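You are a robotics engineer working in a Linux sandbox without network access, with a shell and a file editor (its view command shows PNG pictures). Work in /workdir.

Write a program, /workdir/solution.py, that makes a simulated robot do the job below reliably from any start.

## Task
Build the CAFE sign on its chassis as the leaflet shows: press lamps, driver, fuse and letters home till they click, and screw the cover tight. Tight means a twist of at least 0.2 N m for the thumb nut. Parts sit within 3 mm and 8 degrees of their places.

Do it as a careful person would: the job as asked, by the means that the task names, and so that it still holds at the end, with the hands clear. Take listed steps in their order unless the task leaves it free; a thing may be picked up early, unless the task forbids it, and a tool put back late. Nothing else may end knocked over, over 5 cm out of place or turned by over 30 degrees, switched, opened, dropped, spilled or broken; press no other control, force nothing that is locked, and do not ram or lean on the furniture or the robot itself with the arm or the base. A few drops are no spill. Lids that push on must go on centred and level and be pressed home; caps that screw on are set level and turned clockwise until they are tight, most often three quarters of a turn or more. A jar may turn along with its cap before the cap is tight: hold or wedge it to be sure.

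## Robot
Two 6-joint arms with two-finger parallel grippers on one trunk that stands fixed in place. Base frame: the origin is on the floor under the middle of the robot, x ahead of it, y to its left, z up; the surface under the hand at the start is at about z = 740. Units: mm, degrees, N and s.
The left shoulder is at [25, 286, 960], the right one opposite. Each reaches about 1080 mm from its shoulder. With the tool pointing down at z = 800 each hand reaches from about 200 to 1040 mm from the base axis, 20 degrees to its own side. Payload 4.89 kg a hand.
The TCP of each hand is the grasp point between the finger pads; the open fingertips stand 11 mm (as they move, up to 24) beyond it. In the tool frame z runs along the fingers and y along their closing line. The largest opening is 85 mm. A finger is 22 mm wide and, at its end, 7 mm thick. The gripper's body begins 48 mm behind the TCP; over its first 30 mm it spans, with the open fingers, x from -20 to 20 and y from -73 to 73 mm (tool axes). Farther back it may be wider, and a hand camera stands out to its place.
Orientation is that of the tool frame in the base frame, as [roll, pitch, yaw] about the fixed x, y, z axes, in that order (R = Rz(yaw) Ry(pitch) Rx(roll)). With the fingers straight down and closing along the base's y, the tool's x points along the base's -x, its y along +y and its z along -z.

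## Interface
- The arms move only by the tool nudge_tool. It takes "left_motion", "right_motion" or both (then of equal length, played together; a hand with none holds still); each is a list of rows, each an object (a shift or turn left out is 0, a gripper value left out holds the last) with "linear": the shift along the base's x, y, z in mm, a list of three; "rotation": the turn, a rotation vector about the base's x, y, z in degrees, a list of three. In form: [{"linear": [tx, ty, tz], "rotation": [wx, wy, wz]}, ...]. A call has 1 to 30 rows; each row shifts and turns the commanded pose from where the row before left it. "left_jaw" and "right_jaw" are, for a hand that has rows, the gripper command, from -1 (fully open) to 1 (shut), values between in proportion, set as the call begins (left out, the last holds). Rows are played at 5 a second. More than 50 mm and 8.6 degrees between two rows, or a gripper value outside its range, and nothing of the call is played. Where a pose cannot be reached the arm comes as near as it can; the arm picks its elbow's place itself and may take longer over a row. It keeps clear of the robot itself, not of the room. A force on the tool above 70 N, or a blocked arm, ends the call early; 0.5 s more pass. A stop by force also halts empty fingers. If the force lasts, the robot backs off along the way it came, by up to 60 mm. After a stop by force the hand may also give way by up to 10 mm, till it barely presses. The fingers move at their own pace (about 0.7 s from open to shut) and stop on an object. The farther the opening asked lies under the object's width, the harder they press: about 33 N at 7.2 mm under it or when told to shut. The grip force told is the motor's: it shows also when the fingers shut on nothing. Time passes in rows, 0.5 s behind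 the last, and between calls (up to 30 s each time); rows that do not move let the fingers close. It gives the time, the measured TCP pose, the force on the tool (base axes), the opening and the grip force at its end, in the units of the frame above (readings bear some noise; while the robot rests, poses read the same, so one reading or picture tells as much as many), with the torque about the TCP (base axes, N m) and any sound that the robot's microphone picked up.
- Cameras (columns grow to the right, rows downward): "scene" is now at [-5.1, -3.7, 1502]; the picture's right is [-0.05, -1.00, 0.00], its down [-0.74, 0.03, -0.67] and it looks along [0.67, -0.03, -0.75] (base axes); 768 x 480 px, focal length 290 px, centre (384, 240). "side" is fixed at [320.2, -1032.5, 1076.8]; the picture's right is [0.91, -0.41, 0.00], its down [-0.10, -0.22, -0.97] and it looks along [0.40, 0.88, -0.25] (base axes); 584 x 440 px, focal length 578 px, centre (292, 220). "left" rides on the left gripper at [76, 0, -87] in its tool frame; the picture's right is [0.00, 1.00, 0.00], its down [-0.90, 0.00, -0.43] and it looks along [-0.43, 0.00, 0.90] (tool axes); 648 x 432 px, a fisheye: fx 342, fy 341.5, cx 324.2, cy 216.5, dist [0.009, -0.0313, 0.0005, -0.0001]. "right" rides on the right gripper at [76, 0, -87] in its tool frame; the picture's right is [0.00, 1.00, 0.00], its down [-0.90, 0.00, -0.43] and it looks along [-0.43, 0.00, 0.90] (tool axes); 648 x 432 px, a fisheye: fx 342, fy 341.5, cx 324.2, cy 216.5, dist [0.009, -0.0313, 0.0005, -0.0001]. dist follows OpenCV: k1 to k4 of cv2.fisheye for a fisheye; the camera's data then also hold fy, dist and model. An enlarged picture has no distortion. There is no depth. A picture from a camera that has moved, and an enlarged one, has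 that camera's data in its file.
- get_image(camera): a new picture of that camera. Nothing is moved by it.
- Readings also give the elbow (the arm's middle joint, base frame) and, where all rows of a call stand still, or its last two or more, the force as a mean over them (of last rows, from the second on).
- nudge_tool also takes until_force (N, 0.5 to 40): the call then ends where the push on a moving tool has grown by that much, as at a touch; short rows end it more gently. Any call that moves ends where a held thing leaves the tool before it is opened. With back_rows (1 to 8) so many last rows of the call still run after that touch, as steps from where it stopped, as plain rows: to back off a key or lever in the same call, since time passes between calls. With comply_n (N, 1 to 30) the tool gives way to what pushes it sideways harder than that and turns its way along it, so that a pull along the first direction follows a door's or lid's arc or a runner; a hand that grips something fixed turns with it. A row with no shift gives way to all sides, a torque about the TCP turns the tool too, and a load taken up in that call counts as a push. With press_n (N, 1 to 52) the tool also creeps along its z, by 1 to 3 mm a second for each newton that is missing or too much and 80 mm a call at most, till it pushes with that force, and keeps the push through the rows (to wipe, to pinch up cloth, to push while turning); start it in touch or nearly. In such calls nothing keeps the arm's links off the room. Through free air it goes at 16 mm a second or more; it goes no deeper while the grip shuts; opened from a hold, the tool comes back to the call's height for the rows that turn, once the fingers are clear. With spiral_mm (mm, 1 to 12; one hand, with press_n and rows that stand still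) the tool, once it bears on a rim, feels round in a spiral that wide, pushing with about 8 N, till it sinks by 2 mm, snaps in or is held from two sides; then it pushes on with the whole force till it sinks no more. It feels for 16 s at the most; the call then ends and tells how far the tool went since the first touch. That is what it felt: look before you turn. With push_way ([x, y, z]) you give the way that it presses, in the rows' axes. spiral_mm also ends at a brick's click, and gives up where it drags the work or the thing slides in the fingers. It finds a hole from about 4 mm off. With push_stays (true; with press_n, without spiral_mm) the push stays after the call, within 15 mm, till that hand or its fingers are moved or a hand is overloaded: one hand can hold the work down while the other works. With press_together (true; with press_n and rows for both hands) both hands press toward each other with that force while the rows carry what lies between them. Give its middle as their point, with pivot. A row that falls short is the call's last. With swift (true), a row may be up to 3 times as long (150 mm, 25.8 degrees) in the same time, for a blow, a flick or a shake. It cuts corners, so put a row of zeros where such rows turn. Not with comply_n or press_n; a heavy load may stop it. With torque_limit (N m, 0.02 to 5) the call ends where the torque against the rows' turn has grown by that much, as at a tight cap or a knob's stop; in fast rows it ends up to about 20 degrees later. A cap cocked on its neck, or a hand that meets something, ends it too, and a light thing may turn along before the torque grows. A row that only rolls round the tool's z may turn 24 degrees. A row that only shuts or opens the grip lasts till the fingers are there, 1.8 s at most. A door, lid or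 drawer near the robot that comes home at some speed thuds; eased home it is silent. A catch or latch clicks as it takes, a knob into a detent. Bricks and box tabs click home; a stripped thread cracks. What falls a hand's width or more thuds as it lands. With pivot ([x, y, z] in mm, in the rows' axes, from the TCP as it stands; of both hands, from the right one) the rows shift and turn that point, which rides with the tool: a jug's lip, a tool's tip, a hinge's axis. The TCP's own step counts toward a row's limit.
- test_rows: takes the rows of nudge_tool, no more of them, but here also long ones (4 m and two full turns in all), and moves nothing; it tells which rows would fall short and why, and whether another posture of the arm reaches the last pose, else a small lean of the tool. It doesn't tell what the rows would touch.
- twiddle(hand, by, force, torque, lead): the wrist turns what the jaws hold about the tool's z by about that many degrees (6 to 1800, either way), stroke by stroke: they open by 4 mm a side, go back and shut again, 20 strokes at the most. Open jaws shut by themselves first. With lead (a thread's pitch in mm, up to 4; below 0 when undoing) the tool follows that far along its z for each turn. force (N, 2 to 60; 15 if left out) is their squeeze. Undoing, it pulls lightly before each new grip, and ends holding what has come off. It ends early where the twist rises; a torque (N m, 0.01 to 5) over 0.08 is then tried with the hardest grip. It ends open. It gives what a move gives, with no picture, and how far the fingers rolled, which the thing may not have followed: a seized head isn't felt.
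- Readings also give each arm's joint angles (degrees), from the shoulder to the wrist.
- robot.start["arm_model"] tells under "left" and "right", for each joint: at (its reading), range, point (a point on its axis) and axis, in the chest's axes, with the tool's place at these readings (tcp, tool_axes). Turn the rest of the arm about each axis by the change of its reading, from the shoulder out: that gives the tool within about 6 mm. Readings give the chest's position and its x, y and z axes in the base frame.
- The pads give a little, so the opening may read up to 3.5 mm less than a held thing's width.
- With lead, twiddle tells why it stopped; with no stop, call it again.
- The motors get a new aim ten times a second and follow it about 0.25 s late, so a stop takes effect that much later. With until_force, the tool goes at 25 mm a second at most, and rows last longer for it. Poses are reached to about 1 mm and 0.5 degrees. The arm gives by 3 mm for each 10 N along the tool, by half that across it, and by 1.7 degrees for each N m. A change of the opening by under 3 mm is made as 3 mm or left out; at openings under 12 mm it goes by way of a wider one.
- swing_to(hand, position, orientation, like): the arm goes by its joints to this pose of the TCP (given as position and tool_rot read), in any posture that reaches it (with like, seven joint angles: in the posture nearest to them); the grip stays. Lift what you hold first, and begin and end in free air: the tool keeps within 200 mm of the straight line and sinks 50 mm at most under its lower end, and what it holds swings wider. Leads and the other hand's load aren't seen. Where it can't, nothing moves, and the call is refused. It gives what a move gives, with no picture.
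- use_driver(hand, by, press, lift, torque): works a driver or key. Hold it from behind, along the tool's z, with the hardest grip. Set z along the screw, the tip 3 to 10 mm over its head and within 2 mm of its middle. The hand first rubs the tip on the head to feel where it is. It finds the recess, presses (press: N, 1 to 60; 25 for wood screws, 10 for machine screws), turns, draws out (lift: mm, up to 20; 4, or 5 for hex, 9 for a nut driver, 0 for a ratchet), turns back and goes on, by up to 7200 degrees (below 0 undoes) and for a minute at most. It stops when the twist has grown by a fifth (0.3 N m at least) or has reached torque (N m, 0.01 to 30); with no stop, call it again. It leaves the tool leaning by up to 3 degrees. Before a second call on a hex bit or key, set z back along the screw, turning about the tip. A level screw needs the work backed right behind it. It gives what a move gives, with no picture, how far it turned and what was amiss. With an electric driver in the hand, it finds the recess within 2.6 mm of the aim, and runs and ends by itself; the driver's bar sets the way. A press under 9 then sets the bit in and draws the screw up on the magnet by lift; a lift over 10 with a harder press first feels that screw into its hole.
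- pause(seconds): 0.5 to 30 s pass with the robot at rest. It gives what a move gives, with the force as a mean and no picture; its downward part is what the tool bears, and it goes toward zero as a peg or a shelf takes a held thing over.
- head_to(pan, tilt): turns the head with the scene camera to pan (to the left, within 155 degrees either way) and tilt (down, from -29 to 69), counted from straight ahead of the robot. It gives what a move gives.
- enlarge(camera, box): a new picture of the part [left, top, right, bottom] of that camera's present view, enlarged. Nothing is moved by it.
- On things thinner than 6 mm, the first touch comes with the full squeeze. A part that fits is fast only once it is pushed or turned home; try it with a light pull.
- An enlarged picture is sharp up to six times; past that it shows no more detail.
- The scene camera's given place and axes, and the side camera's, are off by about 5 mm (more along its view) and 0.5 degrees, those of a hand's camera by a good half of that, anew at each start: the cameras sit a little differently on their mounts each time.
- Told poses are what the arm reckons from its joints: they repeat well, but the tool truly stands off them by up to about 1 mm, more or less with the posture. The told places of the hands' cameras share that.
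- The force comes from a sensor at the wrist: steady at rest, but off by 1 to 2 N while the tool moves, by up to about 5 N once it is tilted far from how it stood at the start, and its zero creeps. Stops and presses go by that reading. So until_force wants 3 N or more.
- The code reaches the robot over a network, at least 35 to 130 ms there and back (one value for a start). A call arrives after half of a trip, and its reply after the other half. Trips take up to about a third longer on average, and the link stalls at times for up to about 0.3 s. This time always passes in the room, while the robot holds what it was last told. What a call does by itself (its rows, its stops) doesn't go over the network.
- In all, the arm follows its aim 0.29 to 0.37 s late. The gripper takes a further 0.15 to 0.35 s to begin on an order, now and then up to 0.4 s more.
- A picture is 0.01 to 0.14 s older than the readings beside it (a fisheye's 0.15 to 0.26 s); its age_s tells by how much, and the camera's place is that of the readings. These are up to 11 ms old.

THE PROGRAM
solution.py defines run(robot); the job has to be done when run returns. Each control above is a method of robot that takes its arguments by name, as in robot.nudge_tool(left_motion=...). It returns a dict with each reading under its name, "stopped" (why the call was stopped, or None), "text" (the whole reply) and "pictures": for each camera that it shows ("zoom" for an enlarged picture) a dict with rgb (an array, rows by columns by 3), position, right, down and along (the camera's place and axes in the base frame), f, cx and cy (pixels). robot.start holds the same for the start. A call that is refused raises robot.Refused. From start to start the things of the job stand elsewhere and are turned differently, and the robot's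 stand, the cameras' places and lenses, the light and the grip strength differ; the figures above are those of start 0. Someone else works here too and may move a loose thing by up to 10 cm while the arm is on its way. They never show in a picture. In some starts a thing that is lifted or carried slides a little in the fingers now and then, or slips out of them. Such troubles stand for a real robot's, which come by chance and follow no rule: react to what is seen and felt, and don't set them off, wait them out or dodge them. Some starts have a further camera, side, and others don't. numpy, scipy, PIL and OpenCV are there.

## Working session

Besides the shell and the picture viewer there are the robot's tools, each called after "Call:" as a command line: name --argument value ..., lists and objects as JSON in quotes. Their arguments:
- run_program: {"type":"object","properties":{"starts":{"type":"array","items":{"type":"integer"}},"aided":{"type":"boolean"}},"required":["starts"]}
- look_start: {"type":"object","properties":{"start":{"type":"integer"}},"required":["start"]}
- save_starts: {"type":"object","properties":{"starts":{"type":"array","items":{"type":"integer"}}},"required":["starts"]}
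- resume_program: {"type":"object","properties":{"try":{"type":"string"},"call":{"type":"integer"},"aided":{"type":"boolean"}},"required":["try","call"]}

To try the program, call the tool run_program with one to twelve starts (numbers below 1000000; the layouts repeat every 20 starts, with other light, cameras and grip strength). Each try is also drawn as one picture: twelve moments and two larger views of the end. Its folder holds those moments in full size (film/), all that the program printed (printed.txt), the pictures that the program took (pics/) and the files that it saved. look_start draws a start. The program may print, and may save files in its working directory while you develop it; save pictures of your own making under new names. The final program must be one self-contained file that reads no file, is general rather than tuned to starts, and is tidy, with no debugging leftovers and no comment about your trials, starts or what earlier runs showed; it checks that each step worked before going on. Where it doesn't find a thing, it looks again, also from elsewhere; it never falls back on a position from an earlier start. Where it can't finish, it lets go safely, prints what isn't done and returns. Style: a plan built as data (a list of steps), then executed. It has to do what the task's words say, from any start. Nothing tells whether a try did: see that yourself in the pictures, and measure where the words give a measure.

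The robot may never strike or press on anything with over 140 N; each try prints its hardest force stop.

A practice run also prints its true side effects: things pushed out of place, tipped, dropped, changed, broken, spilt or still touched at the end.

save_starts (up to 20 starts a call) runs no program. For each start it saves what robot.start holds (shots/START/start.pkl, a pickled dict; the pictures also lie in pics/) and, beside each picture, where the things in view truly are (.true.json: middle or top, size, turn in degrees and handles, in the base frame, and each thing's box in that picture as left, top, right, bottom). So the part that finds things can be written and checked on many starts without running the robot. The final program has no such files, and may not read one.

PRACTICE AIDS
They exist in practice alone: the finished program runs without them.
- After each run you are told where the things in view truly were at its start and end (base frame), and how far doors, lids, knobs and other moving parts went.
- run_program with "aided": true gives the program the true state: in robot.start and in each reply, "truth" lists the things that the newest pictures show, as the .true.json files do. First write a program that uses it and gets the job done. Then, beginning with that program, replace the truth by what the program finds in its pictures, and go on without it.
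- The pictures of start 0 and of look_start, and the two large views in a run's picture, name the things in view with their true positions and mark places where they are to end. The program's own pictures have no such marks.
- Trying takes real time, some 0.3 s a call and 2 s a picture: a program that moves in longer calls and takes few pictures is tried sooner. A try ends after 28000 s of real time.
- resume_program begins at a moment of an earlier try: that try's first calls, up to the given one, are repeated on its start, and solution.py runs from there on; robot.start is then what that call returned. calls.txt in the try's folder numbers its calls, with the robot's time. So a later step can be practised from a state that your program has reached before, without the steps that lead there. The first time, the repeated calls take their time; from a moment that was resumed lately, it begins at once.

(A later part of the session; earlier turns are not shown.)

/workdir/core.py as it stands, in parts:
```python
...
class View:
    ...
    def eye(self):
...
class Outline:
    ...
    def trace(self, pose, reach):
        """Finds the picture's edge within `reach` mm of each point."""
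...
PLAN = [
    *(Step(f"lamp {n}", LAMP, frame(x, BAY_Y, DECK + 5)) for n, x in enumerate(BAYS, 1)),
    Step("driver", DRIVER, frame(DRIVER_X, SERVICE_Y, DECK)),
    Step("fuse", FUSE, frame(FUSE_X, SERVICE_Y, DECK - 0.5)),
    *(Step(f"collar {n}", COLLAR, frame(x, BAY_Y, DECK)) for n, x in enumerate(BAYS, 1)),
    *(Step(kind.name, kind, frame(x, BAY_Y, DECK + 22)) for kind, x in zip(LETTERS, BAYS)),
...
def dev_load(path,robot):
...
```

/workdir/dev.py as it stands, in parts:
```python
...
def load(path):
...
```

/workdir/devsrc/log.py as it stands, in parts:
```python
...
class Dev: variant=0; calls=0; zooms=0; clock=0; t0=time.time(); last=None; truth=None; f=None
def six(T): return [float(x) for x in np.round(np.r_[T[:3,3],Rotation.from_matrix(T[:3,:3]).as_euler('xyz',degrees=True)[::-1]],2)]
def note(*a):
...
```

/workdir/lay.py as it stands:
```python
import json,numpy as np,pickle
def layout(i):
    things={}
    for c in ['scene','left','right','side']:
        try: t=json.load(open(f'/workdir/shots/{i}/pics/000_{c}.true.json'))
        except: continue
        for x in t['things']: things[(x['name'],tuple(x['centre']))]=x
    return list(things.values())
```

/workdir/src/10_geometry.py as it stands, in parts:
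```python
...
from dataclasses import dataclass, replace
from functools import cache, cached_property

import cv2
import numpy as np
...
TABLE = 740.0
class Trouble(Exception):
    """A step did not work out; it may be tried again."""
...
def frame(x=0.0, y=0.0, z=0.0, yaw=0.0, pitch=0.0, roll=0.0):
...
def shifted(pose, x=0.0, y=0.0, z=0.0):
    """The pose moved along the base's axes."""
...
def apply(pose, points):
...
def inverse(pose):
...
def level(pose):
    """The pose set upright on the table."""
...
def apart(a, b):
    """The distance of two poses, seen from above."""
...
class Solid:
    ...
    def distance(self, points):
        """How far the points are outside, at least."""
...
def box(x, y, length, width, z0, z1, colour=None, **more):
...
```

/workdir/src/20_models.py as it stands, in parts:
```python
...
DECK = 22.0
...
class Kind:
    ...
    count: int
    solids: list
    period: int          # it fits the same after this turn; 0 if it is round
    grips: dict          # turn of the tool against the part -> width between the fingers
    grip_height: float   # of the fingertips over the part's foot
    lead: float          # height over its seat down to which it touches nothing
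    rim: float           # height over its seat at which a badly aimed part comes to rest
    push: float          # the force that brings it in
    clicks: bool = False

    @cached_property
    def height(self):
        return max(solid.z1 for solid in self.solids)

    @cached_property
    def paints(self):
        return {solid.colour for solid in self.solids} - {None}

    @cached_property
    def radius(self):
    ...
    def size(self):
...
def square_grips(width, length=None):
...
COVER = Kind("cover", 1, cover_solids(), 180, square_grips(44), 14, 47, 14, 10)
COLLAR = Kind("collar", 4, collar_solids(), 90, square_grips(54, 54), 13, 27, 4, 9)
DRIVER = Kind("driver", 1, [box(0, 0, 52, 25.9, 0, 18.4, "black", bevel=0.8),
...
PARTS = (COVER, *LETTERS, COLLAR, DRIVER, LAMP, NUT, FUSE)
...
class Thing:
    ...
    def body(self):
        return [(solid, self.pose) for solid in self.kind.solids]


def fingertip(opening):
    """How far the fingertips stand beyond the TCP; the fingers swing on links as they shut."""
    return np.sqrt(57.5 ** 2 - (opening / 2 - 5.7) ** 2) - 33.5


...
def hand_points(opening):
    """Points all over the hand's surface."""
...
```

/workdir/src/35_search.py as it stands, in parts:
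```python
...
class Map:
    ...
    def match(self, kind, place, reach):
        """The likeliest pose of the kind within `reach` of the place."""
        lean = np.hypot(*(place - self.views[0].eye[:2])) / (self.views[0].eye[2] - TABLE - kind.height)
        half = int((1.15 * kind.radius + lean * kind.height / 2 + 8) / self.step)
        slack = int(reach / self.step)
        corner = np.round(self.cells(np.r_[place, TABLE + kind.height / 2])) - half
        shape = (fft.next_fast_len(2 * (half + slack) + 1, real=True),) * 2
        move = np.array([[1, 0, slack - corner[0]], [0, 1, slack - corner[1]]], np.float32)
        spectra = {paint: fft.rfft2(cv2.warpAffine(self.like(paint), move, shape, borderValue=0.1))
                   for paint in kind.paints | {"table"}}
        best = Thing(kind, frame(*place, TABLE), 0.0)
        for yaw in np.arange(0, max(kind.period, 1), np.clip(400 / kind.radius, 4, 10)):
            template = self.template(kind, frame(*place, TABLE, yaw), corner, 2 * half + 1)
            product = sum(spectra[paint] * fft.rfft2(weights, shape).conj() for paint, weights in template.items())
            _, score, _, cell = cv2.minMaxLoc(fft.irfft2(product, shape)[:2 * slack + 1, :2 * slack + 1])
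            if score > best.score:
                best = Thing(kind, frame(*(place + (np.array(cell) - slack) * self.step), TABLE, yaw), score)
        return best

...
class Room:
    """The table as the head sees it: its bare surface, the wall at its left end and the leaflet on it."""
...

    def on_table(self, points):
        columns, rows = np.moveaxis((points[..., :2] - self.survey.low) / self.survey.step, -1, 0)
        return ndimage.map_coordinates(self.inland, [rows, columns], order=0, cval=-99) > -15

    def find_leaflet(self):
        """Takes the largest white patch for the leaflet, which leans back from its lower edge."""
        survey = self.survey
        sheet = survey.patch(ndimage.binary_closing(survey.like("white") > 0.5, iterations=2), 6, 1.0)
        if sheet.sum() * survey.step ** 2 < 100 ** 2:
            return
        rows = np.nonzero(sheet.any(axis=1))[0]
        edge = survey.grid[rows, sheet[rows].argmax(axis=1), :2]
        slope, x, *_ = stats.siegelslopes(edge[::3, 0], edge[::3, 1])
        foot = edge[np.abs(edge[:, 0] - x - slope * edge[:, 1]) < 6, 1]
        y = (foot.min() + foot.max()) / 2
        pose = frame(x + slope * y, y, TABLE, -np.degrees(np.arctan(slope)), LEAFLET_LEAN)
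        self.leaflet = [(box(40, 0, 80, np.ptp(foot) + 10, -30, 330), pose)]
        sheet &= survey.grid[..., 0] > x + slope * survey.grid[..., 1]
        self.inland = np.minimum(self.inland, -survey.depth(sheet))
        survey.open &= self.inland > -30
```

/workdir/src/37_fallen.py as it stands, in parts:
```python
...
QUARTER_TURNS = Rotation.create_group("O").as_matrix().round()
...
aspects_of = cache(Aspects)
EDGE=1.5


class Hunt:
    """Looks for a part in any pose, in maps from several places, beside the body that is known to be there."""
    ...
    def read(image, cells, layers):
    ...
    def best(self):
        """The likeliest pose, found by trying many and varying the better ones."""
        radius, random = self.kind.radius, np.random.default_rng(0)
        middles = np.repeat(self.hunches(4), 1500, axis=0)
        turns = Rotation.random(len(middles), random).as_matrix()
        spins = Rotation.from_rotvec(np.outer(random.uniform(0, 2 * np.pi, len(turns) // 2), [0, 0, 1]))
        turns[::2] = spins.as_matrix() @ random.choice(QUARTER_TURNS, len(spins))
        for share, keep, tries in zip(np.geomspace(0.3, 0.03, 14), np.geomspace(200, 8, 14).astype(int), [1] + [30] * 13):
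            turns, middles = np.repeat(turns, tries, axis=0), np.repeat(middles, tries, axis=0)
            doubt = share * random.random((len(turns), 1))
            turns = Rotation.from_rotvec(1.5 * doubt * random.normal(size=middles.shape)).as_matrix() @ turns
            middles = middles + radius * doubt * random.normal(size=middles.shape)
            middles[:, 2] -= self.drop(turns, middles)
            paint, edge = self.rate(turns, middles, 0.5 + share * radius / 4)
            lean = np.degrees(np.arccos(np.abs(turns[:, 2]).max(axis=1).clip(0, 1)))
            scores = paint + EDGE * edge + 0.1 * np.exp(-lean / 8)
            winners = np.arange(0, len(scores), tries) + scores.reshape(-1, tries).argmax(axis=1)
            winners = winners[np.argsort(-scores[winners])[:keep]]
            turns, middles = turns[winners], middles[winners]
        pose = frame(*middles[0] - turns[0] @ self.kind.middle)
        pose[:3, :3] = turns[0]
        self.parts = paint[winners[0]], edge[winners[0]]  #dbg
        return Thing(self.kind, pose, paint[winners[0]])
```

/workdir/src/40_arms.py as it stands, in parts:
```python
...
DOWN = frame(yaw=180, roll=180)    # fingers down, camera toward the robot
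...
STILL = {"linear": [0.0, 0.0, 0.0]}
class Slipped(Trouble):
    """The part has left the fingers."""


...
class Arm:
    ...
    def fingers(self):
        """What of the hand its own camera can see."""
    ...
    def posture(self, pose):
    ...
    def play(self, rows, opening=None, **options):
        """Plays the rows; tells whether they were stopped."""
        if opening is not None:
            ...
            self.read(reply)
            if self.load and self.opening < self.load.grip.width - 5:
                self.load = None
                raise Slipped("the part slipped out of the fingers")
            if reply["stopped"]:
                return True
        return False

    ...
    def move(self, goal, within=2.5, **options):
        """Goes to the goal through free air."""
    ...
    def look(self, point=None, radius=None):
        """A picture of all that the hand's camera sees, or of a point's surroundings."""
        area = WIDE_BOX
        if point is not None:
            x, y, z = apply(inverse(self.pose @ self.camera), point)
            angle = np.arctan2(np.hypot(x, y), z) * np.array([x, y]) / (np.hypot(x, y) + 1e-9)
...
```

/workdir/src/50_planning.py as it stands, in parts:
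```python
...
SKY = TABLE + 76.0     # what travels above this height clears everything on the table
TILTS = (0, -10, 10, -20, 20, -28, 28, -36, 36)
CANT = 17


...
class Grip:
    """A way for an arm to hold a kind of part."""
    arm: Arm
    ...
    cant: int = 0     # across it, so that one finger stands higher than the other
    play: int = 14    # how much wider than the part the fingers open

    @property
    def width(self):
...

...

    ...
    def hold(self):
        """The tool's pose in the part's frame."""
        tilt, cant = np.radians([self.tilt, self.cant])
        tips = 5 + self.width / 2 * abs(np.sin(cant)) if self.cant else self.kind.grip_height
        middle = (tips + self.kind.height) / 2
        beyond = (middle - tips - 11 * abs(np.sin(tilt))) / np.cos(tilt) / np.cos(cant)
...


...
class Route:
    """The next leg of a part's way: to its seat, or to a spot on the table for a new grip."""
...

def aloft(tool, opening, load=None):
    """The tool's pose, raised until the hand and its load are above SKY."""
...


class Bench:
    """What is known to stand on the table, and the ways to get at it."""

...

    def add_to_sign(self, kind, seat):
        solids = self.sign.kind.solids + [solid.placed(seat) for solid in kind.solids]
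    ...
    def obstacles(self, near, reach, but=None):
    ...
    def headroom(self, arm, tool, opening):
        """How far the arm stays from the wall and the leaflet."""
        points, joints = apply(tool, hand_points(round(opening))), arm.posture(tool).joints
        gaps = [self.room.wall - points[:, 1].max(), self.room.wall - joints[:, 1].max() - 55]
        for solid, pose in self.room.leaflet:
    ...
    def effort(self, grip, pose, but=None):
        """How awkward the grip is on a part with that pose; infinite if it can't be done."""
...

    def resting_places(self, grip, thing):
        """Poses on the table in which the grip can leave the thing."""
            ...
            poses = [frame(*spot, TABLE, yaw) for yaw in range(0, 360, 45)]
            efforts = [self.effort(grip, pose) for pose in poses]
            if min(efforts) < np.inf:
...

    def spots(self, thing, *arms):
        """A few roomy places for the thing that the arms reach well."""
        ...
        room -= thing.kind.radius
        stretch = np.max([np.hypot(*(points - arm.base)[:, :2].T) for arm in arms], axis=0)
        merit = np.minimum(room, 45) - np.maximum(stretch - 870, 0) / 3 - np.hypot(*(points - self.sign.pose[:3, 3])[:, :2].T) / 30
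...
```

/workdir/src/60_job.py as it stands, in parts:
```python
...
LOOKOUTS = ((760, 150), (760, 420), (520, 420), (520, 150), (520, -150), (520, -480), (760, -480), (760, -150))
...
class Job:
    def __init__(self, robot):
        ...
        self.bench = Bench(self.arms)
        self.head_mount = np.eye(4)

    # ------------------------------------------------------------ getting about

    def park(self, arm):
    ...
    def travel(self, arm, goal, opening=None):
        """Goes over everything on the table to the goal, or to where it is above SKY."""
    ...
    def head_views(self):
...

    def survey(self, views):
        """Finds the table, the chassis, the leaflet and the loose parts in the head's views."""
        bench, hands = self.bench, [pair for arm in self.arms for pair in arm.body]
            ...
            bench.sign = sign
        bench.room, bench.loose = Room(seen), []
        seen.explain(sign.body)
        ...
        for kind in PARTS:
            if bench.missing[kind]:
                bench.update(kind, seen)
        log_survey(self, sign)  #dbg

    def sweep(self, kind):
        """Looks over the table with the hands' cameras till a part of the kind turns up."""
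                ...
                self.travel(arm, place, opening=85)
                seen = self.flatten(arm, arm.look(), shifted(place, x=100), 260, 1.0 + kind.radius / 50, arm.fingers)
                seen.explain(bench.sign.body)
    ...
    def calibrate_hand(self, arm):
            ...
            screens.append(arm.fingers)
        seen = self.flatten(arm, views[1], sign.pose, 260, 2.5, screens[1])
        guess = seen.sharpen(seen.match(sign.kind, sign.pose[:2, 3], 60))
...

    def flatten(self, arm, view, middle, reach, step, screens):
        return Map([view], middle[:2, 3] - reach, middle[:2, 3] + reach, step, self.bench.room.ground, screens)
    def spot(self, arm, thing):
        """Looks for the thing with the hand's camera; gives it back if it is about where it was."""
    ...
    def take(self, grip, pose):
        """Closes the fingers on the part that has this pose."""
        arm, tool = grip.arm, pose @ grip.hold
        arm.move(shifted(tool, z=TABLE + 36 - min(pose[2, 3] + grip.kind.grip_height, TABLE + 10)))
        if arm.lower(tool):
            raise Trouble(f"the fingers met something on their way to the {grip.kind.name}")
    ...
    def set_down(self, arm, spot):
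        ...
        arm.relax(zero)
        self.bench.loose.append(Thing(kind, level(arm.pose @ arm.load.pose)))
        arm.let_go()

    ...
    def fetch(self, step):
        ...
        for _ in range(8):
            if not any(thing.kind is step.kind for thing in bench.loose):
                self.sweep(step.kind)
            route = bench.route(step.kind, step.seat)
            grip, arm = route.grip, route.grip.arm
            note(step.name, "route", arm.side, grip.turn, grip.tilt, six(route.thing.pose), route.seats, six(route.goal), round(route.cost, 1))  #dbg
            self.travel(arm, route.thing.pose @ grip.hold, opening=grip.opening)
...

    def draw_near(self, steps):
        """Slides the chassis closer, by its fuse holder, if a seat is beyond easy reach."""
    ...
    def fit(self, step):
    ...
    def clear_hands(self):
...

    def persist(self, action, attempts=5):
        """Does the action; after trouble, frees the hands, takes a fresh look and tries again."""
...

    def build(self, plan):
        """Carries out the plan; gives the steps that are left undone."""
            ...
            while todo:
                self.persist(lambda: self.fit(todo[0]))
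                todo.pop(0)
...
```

```bash
cd /workdir; cp -r src src_bak5; python3 - <<'E'
p='src/20_models.py'; s=open(p).read()
s=s.replace('''        return [(solid, self.pose) for solid in self.kind.solids]

''','''        return [(solid, self.pose) for solid in self.kind.solids]

    @property
    def middle(self):
        return apply(self.pose, self.kind.middle)

''',1)
s=s.replace('''    clicks: bool = False

''','''    clicks: bool = False
    two_sided: bool = False    # it is the same upside down

''')
s=s.replace("square_grips(54, 54), 13, 27, 4, 9)","square_grips(54, 54), 13, 27, 4, 9, two_sided=True)")
open(p,'w').write(s)

p='src/37_fallen.py'; s=open(p).read()
s=s.replace("EDGE=1.5\n","").replace("EDGE * edge","1.5 * edge").replace("Thing(self.kind, pose, paint[winners[0]])","Thing(self.kind, pose, scores[winners[0]])")
open(p,'w').write(s)

p='src/40_arms.py'; s=open(p).read()
s=s.replace('''    """The part has left the fingers."""
''','''    """The part has left the fingers; `pose` is where the tool then stood."""

    def __init__(self, pose):
        super().__init__("the part slipped out of the fingers")
        self.pose = pose
''')
s=s.replace('''            if self.load and self.opening < self.load.grip.width - 5:
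                self.load = None
                raise Slipped("the part slipped out of the fingers")
''','''            if self.load and (self.opening < min(self.load.kind.size) - 5 or "left the tool" in str(reply["stopped"])):
                self.load = None
                raise Slipped(self.pose)
''')
open(p,'w').write(s)

p='src/50_planning.py'; s=open(p).read()
s=s.replace('''CANT = 17
''','''ROLLS = (0, -15, 15, -34, 34, 56)    # tilts for a part that has fallen; from -34 to 56 it makes a quarter turn
CANT = 17
''')
s=s.replace('''    play: int = 14    # how much wider than the part the fingers open
''','''    play: int = 14    # how much wider than the part the fingers open
    tips: tuple = ()  # where the fingertips go, if not to the kind's usual place
''')
s=s.replace('''        """The tool's pose in the part's frame."""
''','''        """The tool's pose in the part's frame."""
        if self.tips:
            return frame(*self.tips, self.turn, self.tilt) @ DOWN @ frame(z=-fingertip(self.width))
''')
old=s[s.index('def aloft('):s.index('class Bench:')]
new='''def rests(thing):
    """The ways to lay the thing on one of its sides with its y axis, which the fingers span, nearly where a level one is now.

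    Gives for each the quarter turns then still needed, a block in that pose with the thing's size, and its surface."""
    kind, pose = thing.kind, thing.pose
    spins = [0]
    if kind.period < 90:
        spins = np.degrees(np.arctan2(pose[2, 1], pose[2, 0])) + np.array([0, 30, 60] if abs(pose[2, 2]) > 0.9 else [0])
    for spin, quarter in product(spins, QUARTER_TURNS):
        rest = frame(yaw=-spin)
        rest[:3, :3] = quarter @ rest[:3, :3]
        length, width, height = size = np.abs(quarter) @ kind.size
        rest[:3, 3] = [0, 0, height / 2] - rest[:3, :3] @ kind.middle
        block = Thing(replace(kind, solids=[box(0, 0, length, width, 0, height)], grips={0: round(width)}), pose @ inverse(rest))
        if width < 70 and abs(block.pose[2, 1]) < 0.55:
            up = abs(quarter[2, 2]) if kind.two_sided else quarter[2, 2]
            unwieldy = up == 0 and size[np.argmin(np.abs(quarter[:2, 2]))] > 70
            yield 1 - up + unwieldy, block, apply(rest, aspects_of(kind).surface + kind.middle)


def bites(block, surface, tilt):
    """Places for the fingertips on the block, from the deepest to the highest, with how poorly they hold.

    They clear what it lies on now, and the table when it is set down."""
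    length, width, height = block.kind.size
    tips = np.mgrid[-length / 2:length / 2:2.0, 0:1, 2:height:2.0].reshape(3, -1).T
    across, _, along = (frame(pitch=tilt) @ DOWN)[:3, :3].T
    aside, behind = np.abs(surface @ across - (tips @ across)[:, None]), (tips @ along)[:, None] - surface @ along
    padded = (aside < 10) & (behind > 1) & (behind < 30)
    touch = np.min([padded[:, side * surface[:, 1] > width / 2 - 1].mean(axis=1) for side in (-1, 1)], axis=0)
    middles = padded @ surface / np.maximum(padded.sum(axis=1), 1)[:, None]
    flaws = np.linalg.norm(middles - block.kind.middle, axis=1) / 10 + 0.5 / (touch / max(touch.max(), 0.01) + 0.01)
    up = block.pose[2, :3]
    over = tips @ up - 11 * abs(across @ up) - width / 2 * abs(up[1]) - (surface @ up).min()
    fits = (tips[:, 2] - 11 * abs(across[2]) > 2.5) & ~np.any((aside < 26) & (behind > 42) | (behind > 88), axis=1)
    for clearance in (3, 7, 11):
        rated = np.where(fits & (over > clearance), flaws, np.inf)
        if rated.min() < 6:
            yield tuple(tips[np.argmin(rated)]), rated.min()


'''
s=s.replace(old,new)
s=s.replace('''    def add_to_sign(''','''    def aloft(self, tool, opening, load=None):
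        """The tool's pose, raised until the hand and its load are above SKY and any part that stands on end."""
        points = hand_points(round(opening))
        if load:
            points = np.vstack([points, apply(load.pose, load.kind.corners)])
        sky = max([SKY] + [2 * thing.middle[2] - TABLE + 15 for thing in self.loose])
        return shifted(tool, z=max(0.0, sky - apply(tool, points)[:, 2].min()))

    def add_to_sign(''')
s=s.replace('''        """How far the arm stays from the wall and the leaflet."""''','''        """How far the arm stays from the wall and the leaflet, and its wrist from the things on the table."""''')
s=s.replace("self.room.wall - joints[:, 1].max() - 55]","self.room.wall - joints[:, 1].max() - 55, joints[:, 2].min() - SKY - 45]")
s=s.replace('''    def resting_places(''','''    def righting(self, thing):
        """The best leg for a part that lies anyhow: to a free spot, and nearer to upright if that can be done."""
        legs = []
        for (turns, block, surface), tilt in product(rests(thing), ROLLS):
            lean = np.degrees(np.arccos((block.pose @ frame(pitch=tilt))[2, 2].clip(-1, 1)))
            for tips, flaw in bites(block, surface, tilt) if lean < 62 else ():
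                for arm, play in product(self.arms, (14, 7)):
                    grip = Grip(arm, block.kind, 0, tilt, play=play, tips=tips)
                    cost = 20 * turns + flaw + lean / 8 + 28 / play + self.effort(grip, block.pose, but=thing)
                    legs.append((cost, grip, block))
        for cost, grip, block in sorted(legs, key=lambda leg: leg[0]):
            for goal in self.resting_places(grip, thing) if cost < np.inf else ():
                return Route(block, grip, goal, False, cost)
        raise Trouble(f"no hand can take the {thing.kind.name} where it lies")

    def resting_places(''')
s=s.replace("efforts = [self.effort(grip, pose) for pose in poses]","efforts = [self.effort(grip, pose, but=thing) for pose in poses]")
old=s[s.index('    def spots('):s.index('        stretch = np.max(')]
new='''    def leeway(self, thing, points):
        """How much room there would be round the thing at each of the points on the table."""
        room = self.room.inland_at(points) - 20
        for solid, pose in self.obstacles(thing.pose, np.inf, but=thing):
            room = np.minimum(room, solid.distance(apply(inverse(pose), points + [0, 0, 5])))
        return room - thing.kind.radius

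    def spots(self, thing, *arms):
        """A few roomy places for the thing that the arms reach well."""
        points = self.room.survey.grid[::8, ::8].reshape(-1, 3)
        room = self.leeway(thing, points)
'''
s=s.replace(old,new)
open(p,'w').write(s)

p='src/35_search.py'; s=open(p).read()
old=s[s.index('    def on_table('):s.index('    def find_leaflet(')]
s=s.replace(old,'''    def inland_at(self, points):
        """How far the points are from the table's edges and the leaflet."""
        columns, rows = np.moveaxis((points[..., :2] - self.survey.low) / self.survey.step, -1, 0)
        return ndimage.map_coordinates(self.inland, [rows, columns], order=0, cval=-99)

''')
open(p,'w').write(s)

p='src/10_geometry.py'; s=open(p).read()
s=s.replace("from functools import cache, cached_property\n","from functools import cache, cached_property\nfrom itertools import product\n")
open(p,'w').write(s)
s=open('src/35_search.py').read()
s=s.replace("product = sum(spectra","overlap = sum(spectra").replace("fft.irfft2(product, shape)","fft.irfft2(overlap, shape)")
open('src/35_search.py','w').write(s)

p='src/60_job.py'; s=open(p).read()
s=s.replace("aloft(","self.bench.aloft(")
s=s.replace('''        self.head_mount = np.eye(4)

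''','''        self.head_mount = np.eye(4)
        self.trace = frame(*LOOKOUTS[0], TABLE)    # where the part in work was last

''',1)
s=s.replace('''    def survey(self, views):
        """Finds the table, the chassis, the leaflet and the loose parts in the head's views."""''','''    def survey(self, views, doubted=None):
        """Finds the table, the chassis, the leaflet and the loose parts in the head's views.

        The head can't tell which way up a part lies, so it leaves the doubted kind alone."""''')
s=s.replace("bench.room, bench.loose = Room(seen), []","bench.room, bench.loose = Room(seen), [thing for thing in bench.loose if thing.kind is doubted]")
s=s.replace("            if bench.missing[kind]:\n","            if bench.missing[kind] and kind is not doubted:\n")
old=s[s.index('    def sweep('):s.index('        seen = self.flatten(arm, views[1]')]
new='''    def circle(self, arm, point, swing, back, radius=None):
        """Views of the point from three sides, and what of the hand hides part of each."""
        for place in np.linspace(point[:2], (600, 0), 25):
            poses = [frame(*place, TABLE + 155, turn) @ frame(x=-back) @ DOWN for turn in (-swing, 0, swing)]
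            if all(min(self.bench.headroom(arm, pose, 85), arm.posture(pose).spare) > 15 for pose in poses):
                break
        views, screens = [], []
        for pose in poses:
            self.travel(arm, pose, opening=85)
            arm.play([STILL])
            views.append(arm.look(point, radius))
            screens.append(arm.fingers)
        return views, screens

    def hunt(self, kind, point, radius=None):
        """The likeliest pose of an unknown part of the kind: anywhere in view, or within `radius` of the point."""
        bench, arm = self.bench, self.arms[int(point[1] < 0)]
        reach, step = (radius + 70, 0.5 + radius / 200) if radius else (230, 1.3)
        maps = [self.flatten(view, frame(*point), reach, step, screens + bench.room.leaflet)
                for view, screens in zip(*self.circle(arm, point, 110, 30, radius and radius + 45))]
        for seen in maps:
            seen.open &= bench.room.inland_at(seen.grid) > -10
        thing = Hunt(kind, maps, bench.sign, bench.loose).best()
        log_hunt(self, kind, point, radius, maps, thing)  #dbg
        return thing

    def locate(self, kind):
        """Finds a part of the kind that is not on the list, looking first where it was last."""
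        places = sorted(LOOKOUTS, key=lambda place: apart(frame(*place), self.trace))
        for place in [self.trace[:2, 3], *places]:
            hunch = self.hunt(kind, np.r_[place, TABLE])
            if hunch.score > 0.5 and (thing := self.hunt(kind, hunch.middle, kind.radius)).score > 0.85:
                self.trace = thing.pose
                return thing
        raise Trouble(f"the {kind.name} is nowhere to be seen")

    def calibrate_hand(self, arm):
        """Finds how the hand's camera sits, from three views of the chassis; finds the chassis too."""
        sign = self.bench.sign
        views, screens = self.circle(arm, sign.pose[:3, 3], 80, 0)
'''
s=s.replace(old,new)
s=s.replace("self.flatten(arm, ","self.flatten(").replace("def flatten(self, arm, view,","def flatten(self, view,")
s=s.replace('''        arm.move(shifted(tool, z=TABLE + 36 - min(pose[2, 3] + grip.kind.grip_height, TABLE + 10)))
''','''        way_out = np.cross(tool[:3, 1], np.cross([0, 0, 1], tool[:3, 1]))
        top = apply(pose, grip.kind.corners)[:, 2].max()
        arm.move(shifted(tool, *way_out * max(top + 6 - apply(tool, hand_points(grip.opening))[:, 2].min(), 26)))
''')
s=s.replace('''        self.bench.loose.append(Thing(kind, level(arm.pose @ arm.load.pose)))
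''','''        self.trace = level(arm.pose @ arm.load.pose)
        self.bench.loose.append(Thing(kind, self.trace))
''')
s=s.replace('''            if not any(thing.kind is step.kind for thing in bench.loose):
                self.sweep(step.kind)
''','')
s=s.replace('''            grip, arm = route.grip, route.grip.arm
            note(step.name''','''            grip, arm, self.trace = route.grip, route.grip.arm, route.thing.pose
            note(step.name''')
s=s.replace('''    def draw_near(''','''    def recover(self, kind):
        """Finds the part that gave trouble, however it lies, and stands it upright on a free spot."""
        bench = self.bench
        listed = [thing for thing in bench.loose if thing.kind is kind]
        if len(listed) == bench.missing[kind]:
            bench.loose.remove(min(listed, key=lambda thing: apart(thing.pose, self.trace)))
        for legs in range(6):
            thing = self.locate(kind)
            bench.loose = [other for other in bench.loose if other.kind in PARTS] + [thing]
            if thing.stands and (legs or bench.leeway(thing, level(thing.pose)[None, :3, 3]) > 5):
                thing.pose = level(thing.pose)
                return
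            try:
                route = bench.righting(thing)
                note("righting", route.grip.arm.side, route.grip.tilt, route.grip.play, np.round(route.grip.tips, 1), route.grip.kind.size, six(route.thing.pose @ route.grip.hold), six(route.goal), route.cost)  #dbg
                self.travel(route.grip.arm, route.thing.pose @ route.grip.hold, opening=route.grip.opening)
                self.take(route.grip, route.thing.pose)
            finally:
                bench.loose.remove(thing)
            self.set_down(route.grip.arm, route.goal)
        raise Trouble(f"the {kind.name} could not be set upright")

    def draw_near(''')
old=s[s.index('    def persist('):s.index('    def build(')]
new='''    def persist(self, action, kind=None):
        """Does the action; after trouble, frees the hands, takes a fresh look and tries again.

        The part of that kind is looked at closely if it has slipped, or gives trouble once more."""
        doubted = None
        for attempt in range(6):
            try:
                if attempt:
                    self.clear_hands()
                    self.survey(self.head_views(), doubted)
                if doubted:
                    self.recover(doubted)
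                return action()
            except Slipped as slip:
                print(f"trouble: {slip}")
                note("TROUBLE", slip)  #dbg
                doubted, self.trace = kind, slip.pose
            except (Trouble, self.robot.Refused) as trouble:
                print(f"trouble: {trouble}")
                note("TROUBLE", trouble)  #dbg
                doubted = kind if attempt else None
        raise Trouble("out of attempts")

'''
s=s.replace(old,new)
s=s.replace("self.persist(lambda: self.fit(todo[0]))","self.persist(lambda: self.fit(todo[0]), todo[0].kind)")
open(p,'w').write(s)

p='src/20_models.py'; s=open(p).read()
s=s.replace('''        return apply(self.pose, self.kind.middle)

''','''        return apply(self.pose, self.kind.middle)

    @property
    def stands(self):
        """Whether it stands upright on the table."""
        up = abs(self.pose[2, 2]) if self.kind.two_sided else self.pose[2, 2]
        return up > 0.98 and self.middle[2] < TABLE + self.kind.height / 2 + 4

''',1)
open(p,'w').write(s)
p='src/40_arms.py'; s=open(p).read()
s=s.replace("        if point is not None:\n            x, y, z","        if radius:\n            x, y, z")
open(p,'w').write(s)
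E
cat >> devsrc/log.py <<'E'
def log_hunt(job,kind,point,radius,maps,thing):
    note('  hunt',kind.name,np.round(point),radius,'->',thing.middle.round(1),'up',thing.pose[2,:3].round(2),'score',thing.score)
    pickle.dump(dict(kind=kind.name,point=point,radius=radius,n=Dev.zooms-3,cams=[m.views[0].pose for m in maps],tools=[m.screens[0][1] for m in maps],pose=thing.pose,score=thing.score,call=Dev.calls,sign=job.bench.sign.pose,truth=Dev.truth),open('hunts.pkl','ab'))
E
sh build.sh; cat t17.py; ls runs/014_start2*/state_* | wc -l; grep -n "def look" -A12 src/40_arms.py
```

```text
# can a randomly moved part still be taken?
from t6 import *
import collections
rng=np.random.default_rng(0); bad=collections.Counter(); n=collections.Counter(); L=[]
for s in map(int,sys.argv[1:]):
    b=bench(s); order={k:i for i,k in enumerate([LAMP,DRIVER,FUSE,COLLAR,*LETTERS,COVER])}; allt=list(b.loose)
    for t in allt:
        b.loose=[o for o in allt if order[o.kind]>=order[t.kind]]; p0=t.pose
        for i in range(3):
            for j in range(50):
                a=rng.uniform(0,2*np.pi); r=rng.uniform(60,100); p=frame(p0[0,3]+r*np.cos(a),p0[1,3]+r*np.sin(a),TABLE,yaw_of(p0)+rng.uniform(-30,30))
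                c=apply(p,t.kind.bulk.corners); c[:,2]=TABLE+3
                cell=b.room.survey.cells(c).astype(int).clip(0,np.array(b.room.inland.shape[::-1])-1)
                if b.room.inland[cell[:,1],cell[:,0]].min()<5: continue
                if min([s_.distance(apply(inverse(at),np.vstack([c,c.mean(0)]))).min() for s_,at in b.obstacles(p,150,but=t)]+[99])>8: break
            else: continue
            t.pose=p; n[t.kind.name[:6]]+=1
            if not b.picks(t): bad[t.kind.name[:6]]+=1; L.append((s,t.kind.name,six(p)[:4]))
        t.pose=p0
print(n,bad); print(*L,sep='\n')
97
188:    def look(self, point=None, radius=None):
189-        """A picture of all that the hand's camera sees, or of a point's surroundings."""
190-        area = WIDE_BOX
191-        if radius:
192-            x, y, z = apply(inverse(self.pose @ self.camera), point)
193-            angle = np.arctan2(np.hypot(x, y), z) * np.array([x, y]) / (np.hypot(x, y) + 1e-9)
194-            half = np.clip(self.lens["f"] * radius / np.linalg.norm([x, y, z]), 54, 216)
195-            middle = np.clip([self.lens["cx"], self.lens["cy"]] + self.lens["f"] * angle, half, np.array([648, 432]) - half)
196-            area = [int(edge) for edge in (*(middle - half), *(middle + half))]
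197-        return View(self.robot.enlarge(camera=self.side, box=area)["pictures"]["zoom"], self.mount)
198-
199-
```

```bash
cd /workdir; cat > t25.py <<'E'
# righting planner on random strays
from dv import *
import collections
def job_of(path):
    j=dev_load(path,None); return j
rng=np.random.default_rng(int(sys.argv[1])); S=sorted(glob.glob('runs/014_start2*/state_*.gz')); res=collections.defaultdict(list)
for it in range(int(sys.argv[2])):
    path=S[rng.integers(len(S))]; j=job_of(path); b=j.bench
    kinds=[st.kind for st in PLAN if b.missing[st.kind]]
    if not kinds or not any(t.kind is kinds[0] for t in b.loose): continue
    k=kinds[0]; t=[t for t in b.loose if t.kind is k][0]; b.loose.remove(t)
    for n in range(200):
        p=t.pose[:2,3]+rng.uniform(0,1)*(b.sign.pose[:2,3]-t.pose[:2,3])+rng.normal(0,30,2)
        pose=frame(*p,0,rng.uniform(0,360)); Q=np.eye(4); Q[:3,:3]=QUARTER_TURNS[rng.integers(24)]; pose=pose@Q
        if k is COVER and abs(pose[2,0])>.5: continue
        ins=np.all(np.abs(apply(inverse(b.sign.pose),[*p,0])[:2])<[150,64])
        pose[2,3]+=TABLE+DECK*ins-apply(pose,k.corners)[:,2].min(); pts=apply(pose,aspects_of(k).surface+k.middle)+[0,0,.3]
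        if b.room.inland_at(pts).min()>0 and min([s.distance(apply(inverse(at),pts)).min() for s,at in b.obstacles(pose,150)]+[9])>0.1: break
    th=Thing(k,pose); t0=time.time(); log=[]; up=round(pose[2,2]); ok=False
    for leg in range(5):
        b.loose.append(th)
        if th.stands and (leg or b.leeway(th,level(th.pose)[None,:3,3])>5): ok=True; break
        try: r=b.righting(th)
        except Trouble: log.append('none'); break
        b.loose.remove(th); tool=r.thing.pose@r.grip.hold
        log.append((r.grip.arm.side[0],round(np.degrees(np.arccos(-tool[2,2]))),r.grip.tilt,r.grip.width,r.grip.play,np.round(r.grip.tips).astype(int).tolist()[::2],round(r.cost)))
        th=Thing(k,r.goal@inverse(r.thing.pose)@th.pose)
    print(k.name,'up',up,'deck' if ins else '',p.round(),ok,log,round(time.time()-t0,1)); res[ok].append(1)
print({k:len(v) for k,v in res.items()})
E
python3 t25.py 0 50
```

```text
collar up -1 deck [730.  63.] True [('l', 0, 0, 54, 14, [1, 12], 7)] 2.1Traceback (most recent call last):
  File "/workdir/t25.py", line 23, in <module>
    try: r=b.righting(th)
           ~~~~~~~~~~^^^^
  File "/workdir/core.py", line 1262, in righting
    cost = 20 * turns + flaw + lean / 8 + 28 / play + self.effort(grip, block.pose, but=thing)
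                                                      ~~~~~~~~~~~^^^^^^^^^^^^^^^^^^^^^^^^^^^^^
  File "/workdir/core.py", line 1194, in effort
    gap = min(self.headroom(arm, tool, opening) - 3, 12.0 if points[:, 2].min() > TABLE + 2 else 0.0)
                                                             ~~~~~~~~~~~~~~~~^^
    return umr_minimum(a, axis, None, out, keepdims, initial, where)
ValueError: zero-size array to reduction operation minimum which has no identity
```

```bash
cd /workdir && ls && wc -l src/*.py && cat build.sh
```

```text
__pycache__
an.py
build.sh
core.py
dd.py
dev.py
devsrc
dv.py
he0.pkl
lay.py
lg.sh
lock
mont.py
parts.pkl
pic.py
pics
runs
shots
solution.py
src
src_bak5
start0
t1.py
t10.py
t11.py
t12.py
t13.py
t14.py
t15.py
t16.py
t17.py
t18.py
t19.py
t2.py
t20.py
t21.py
t22.py
t23.py
t24.py
t25.py
t3.py
t4.py
t5.py
t6.py
t7.py
t8.py
t9.py
touches.py
tri.py
v
  145 src/10_geometry.py
  183 src/20_models.py
  173 src/30_vision.py
  230 src/35_search.py
  117 src/37_fallen.py
  199 src/40_arms.py
  270 src/50_planning.py
  415 src/60_job.py
   18 src/90_plan.py
 1750 total
cd /workdir; cat src/*.py devsrc/log.py > core.py
[ -n "$1" ] && cat core.py devsrc/$1.py > solution.py
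rm -rf lock/*
true
```

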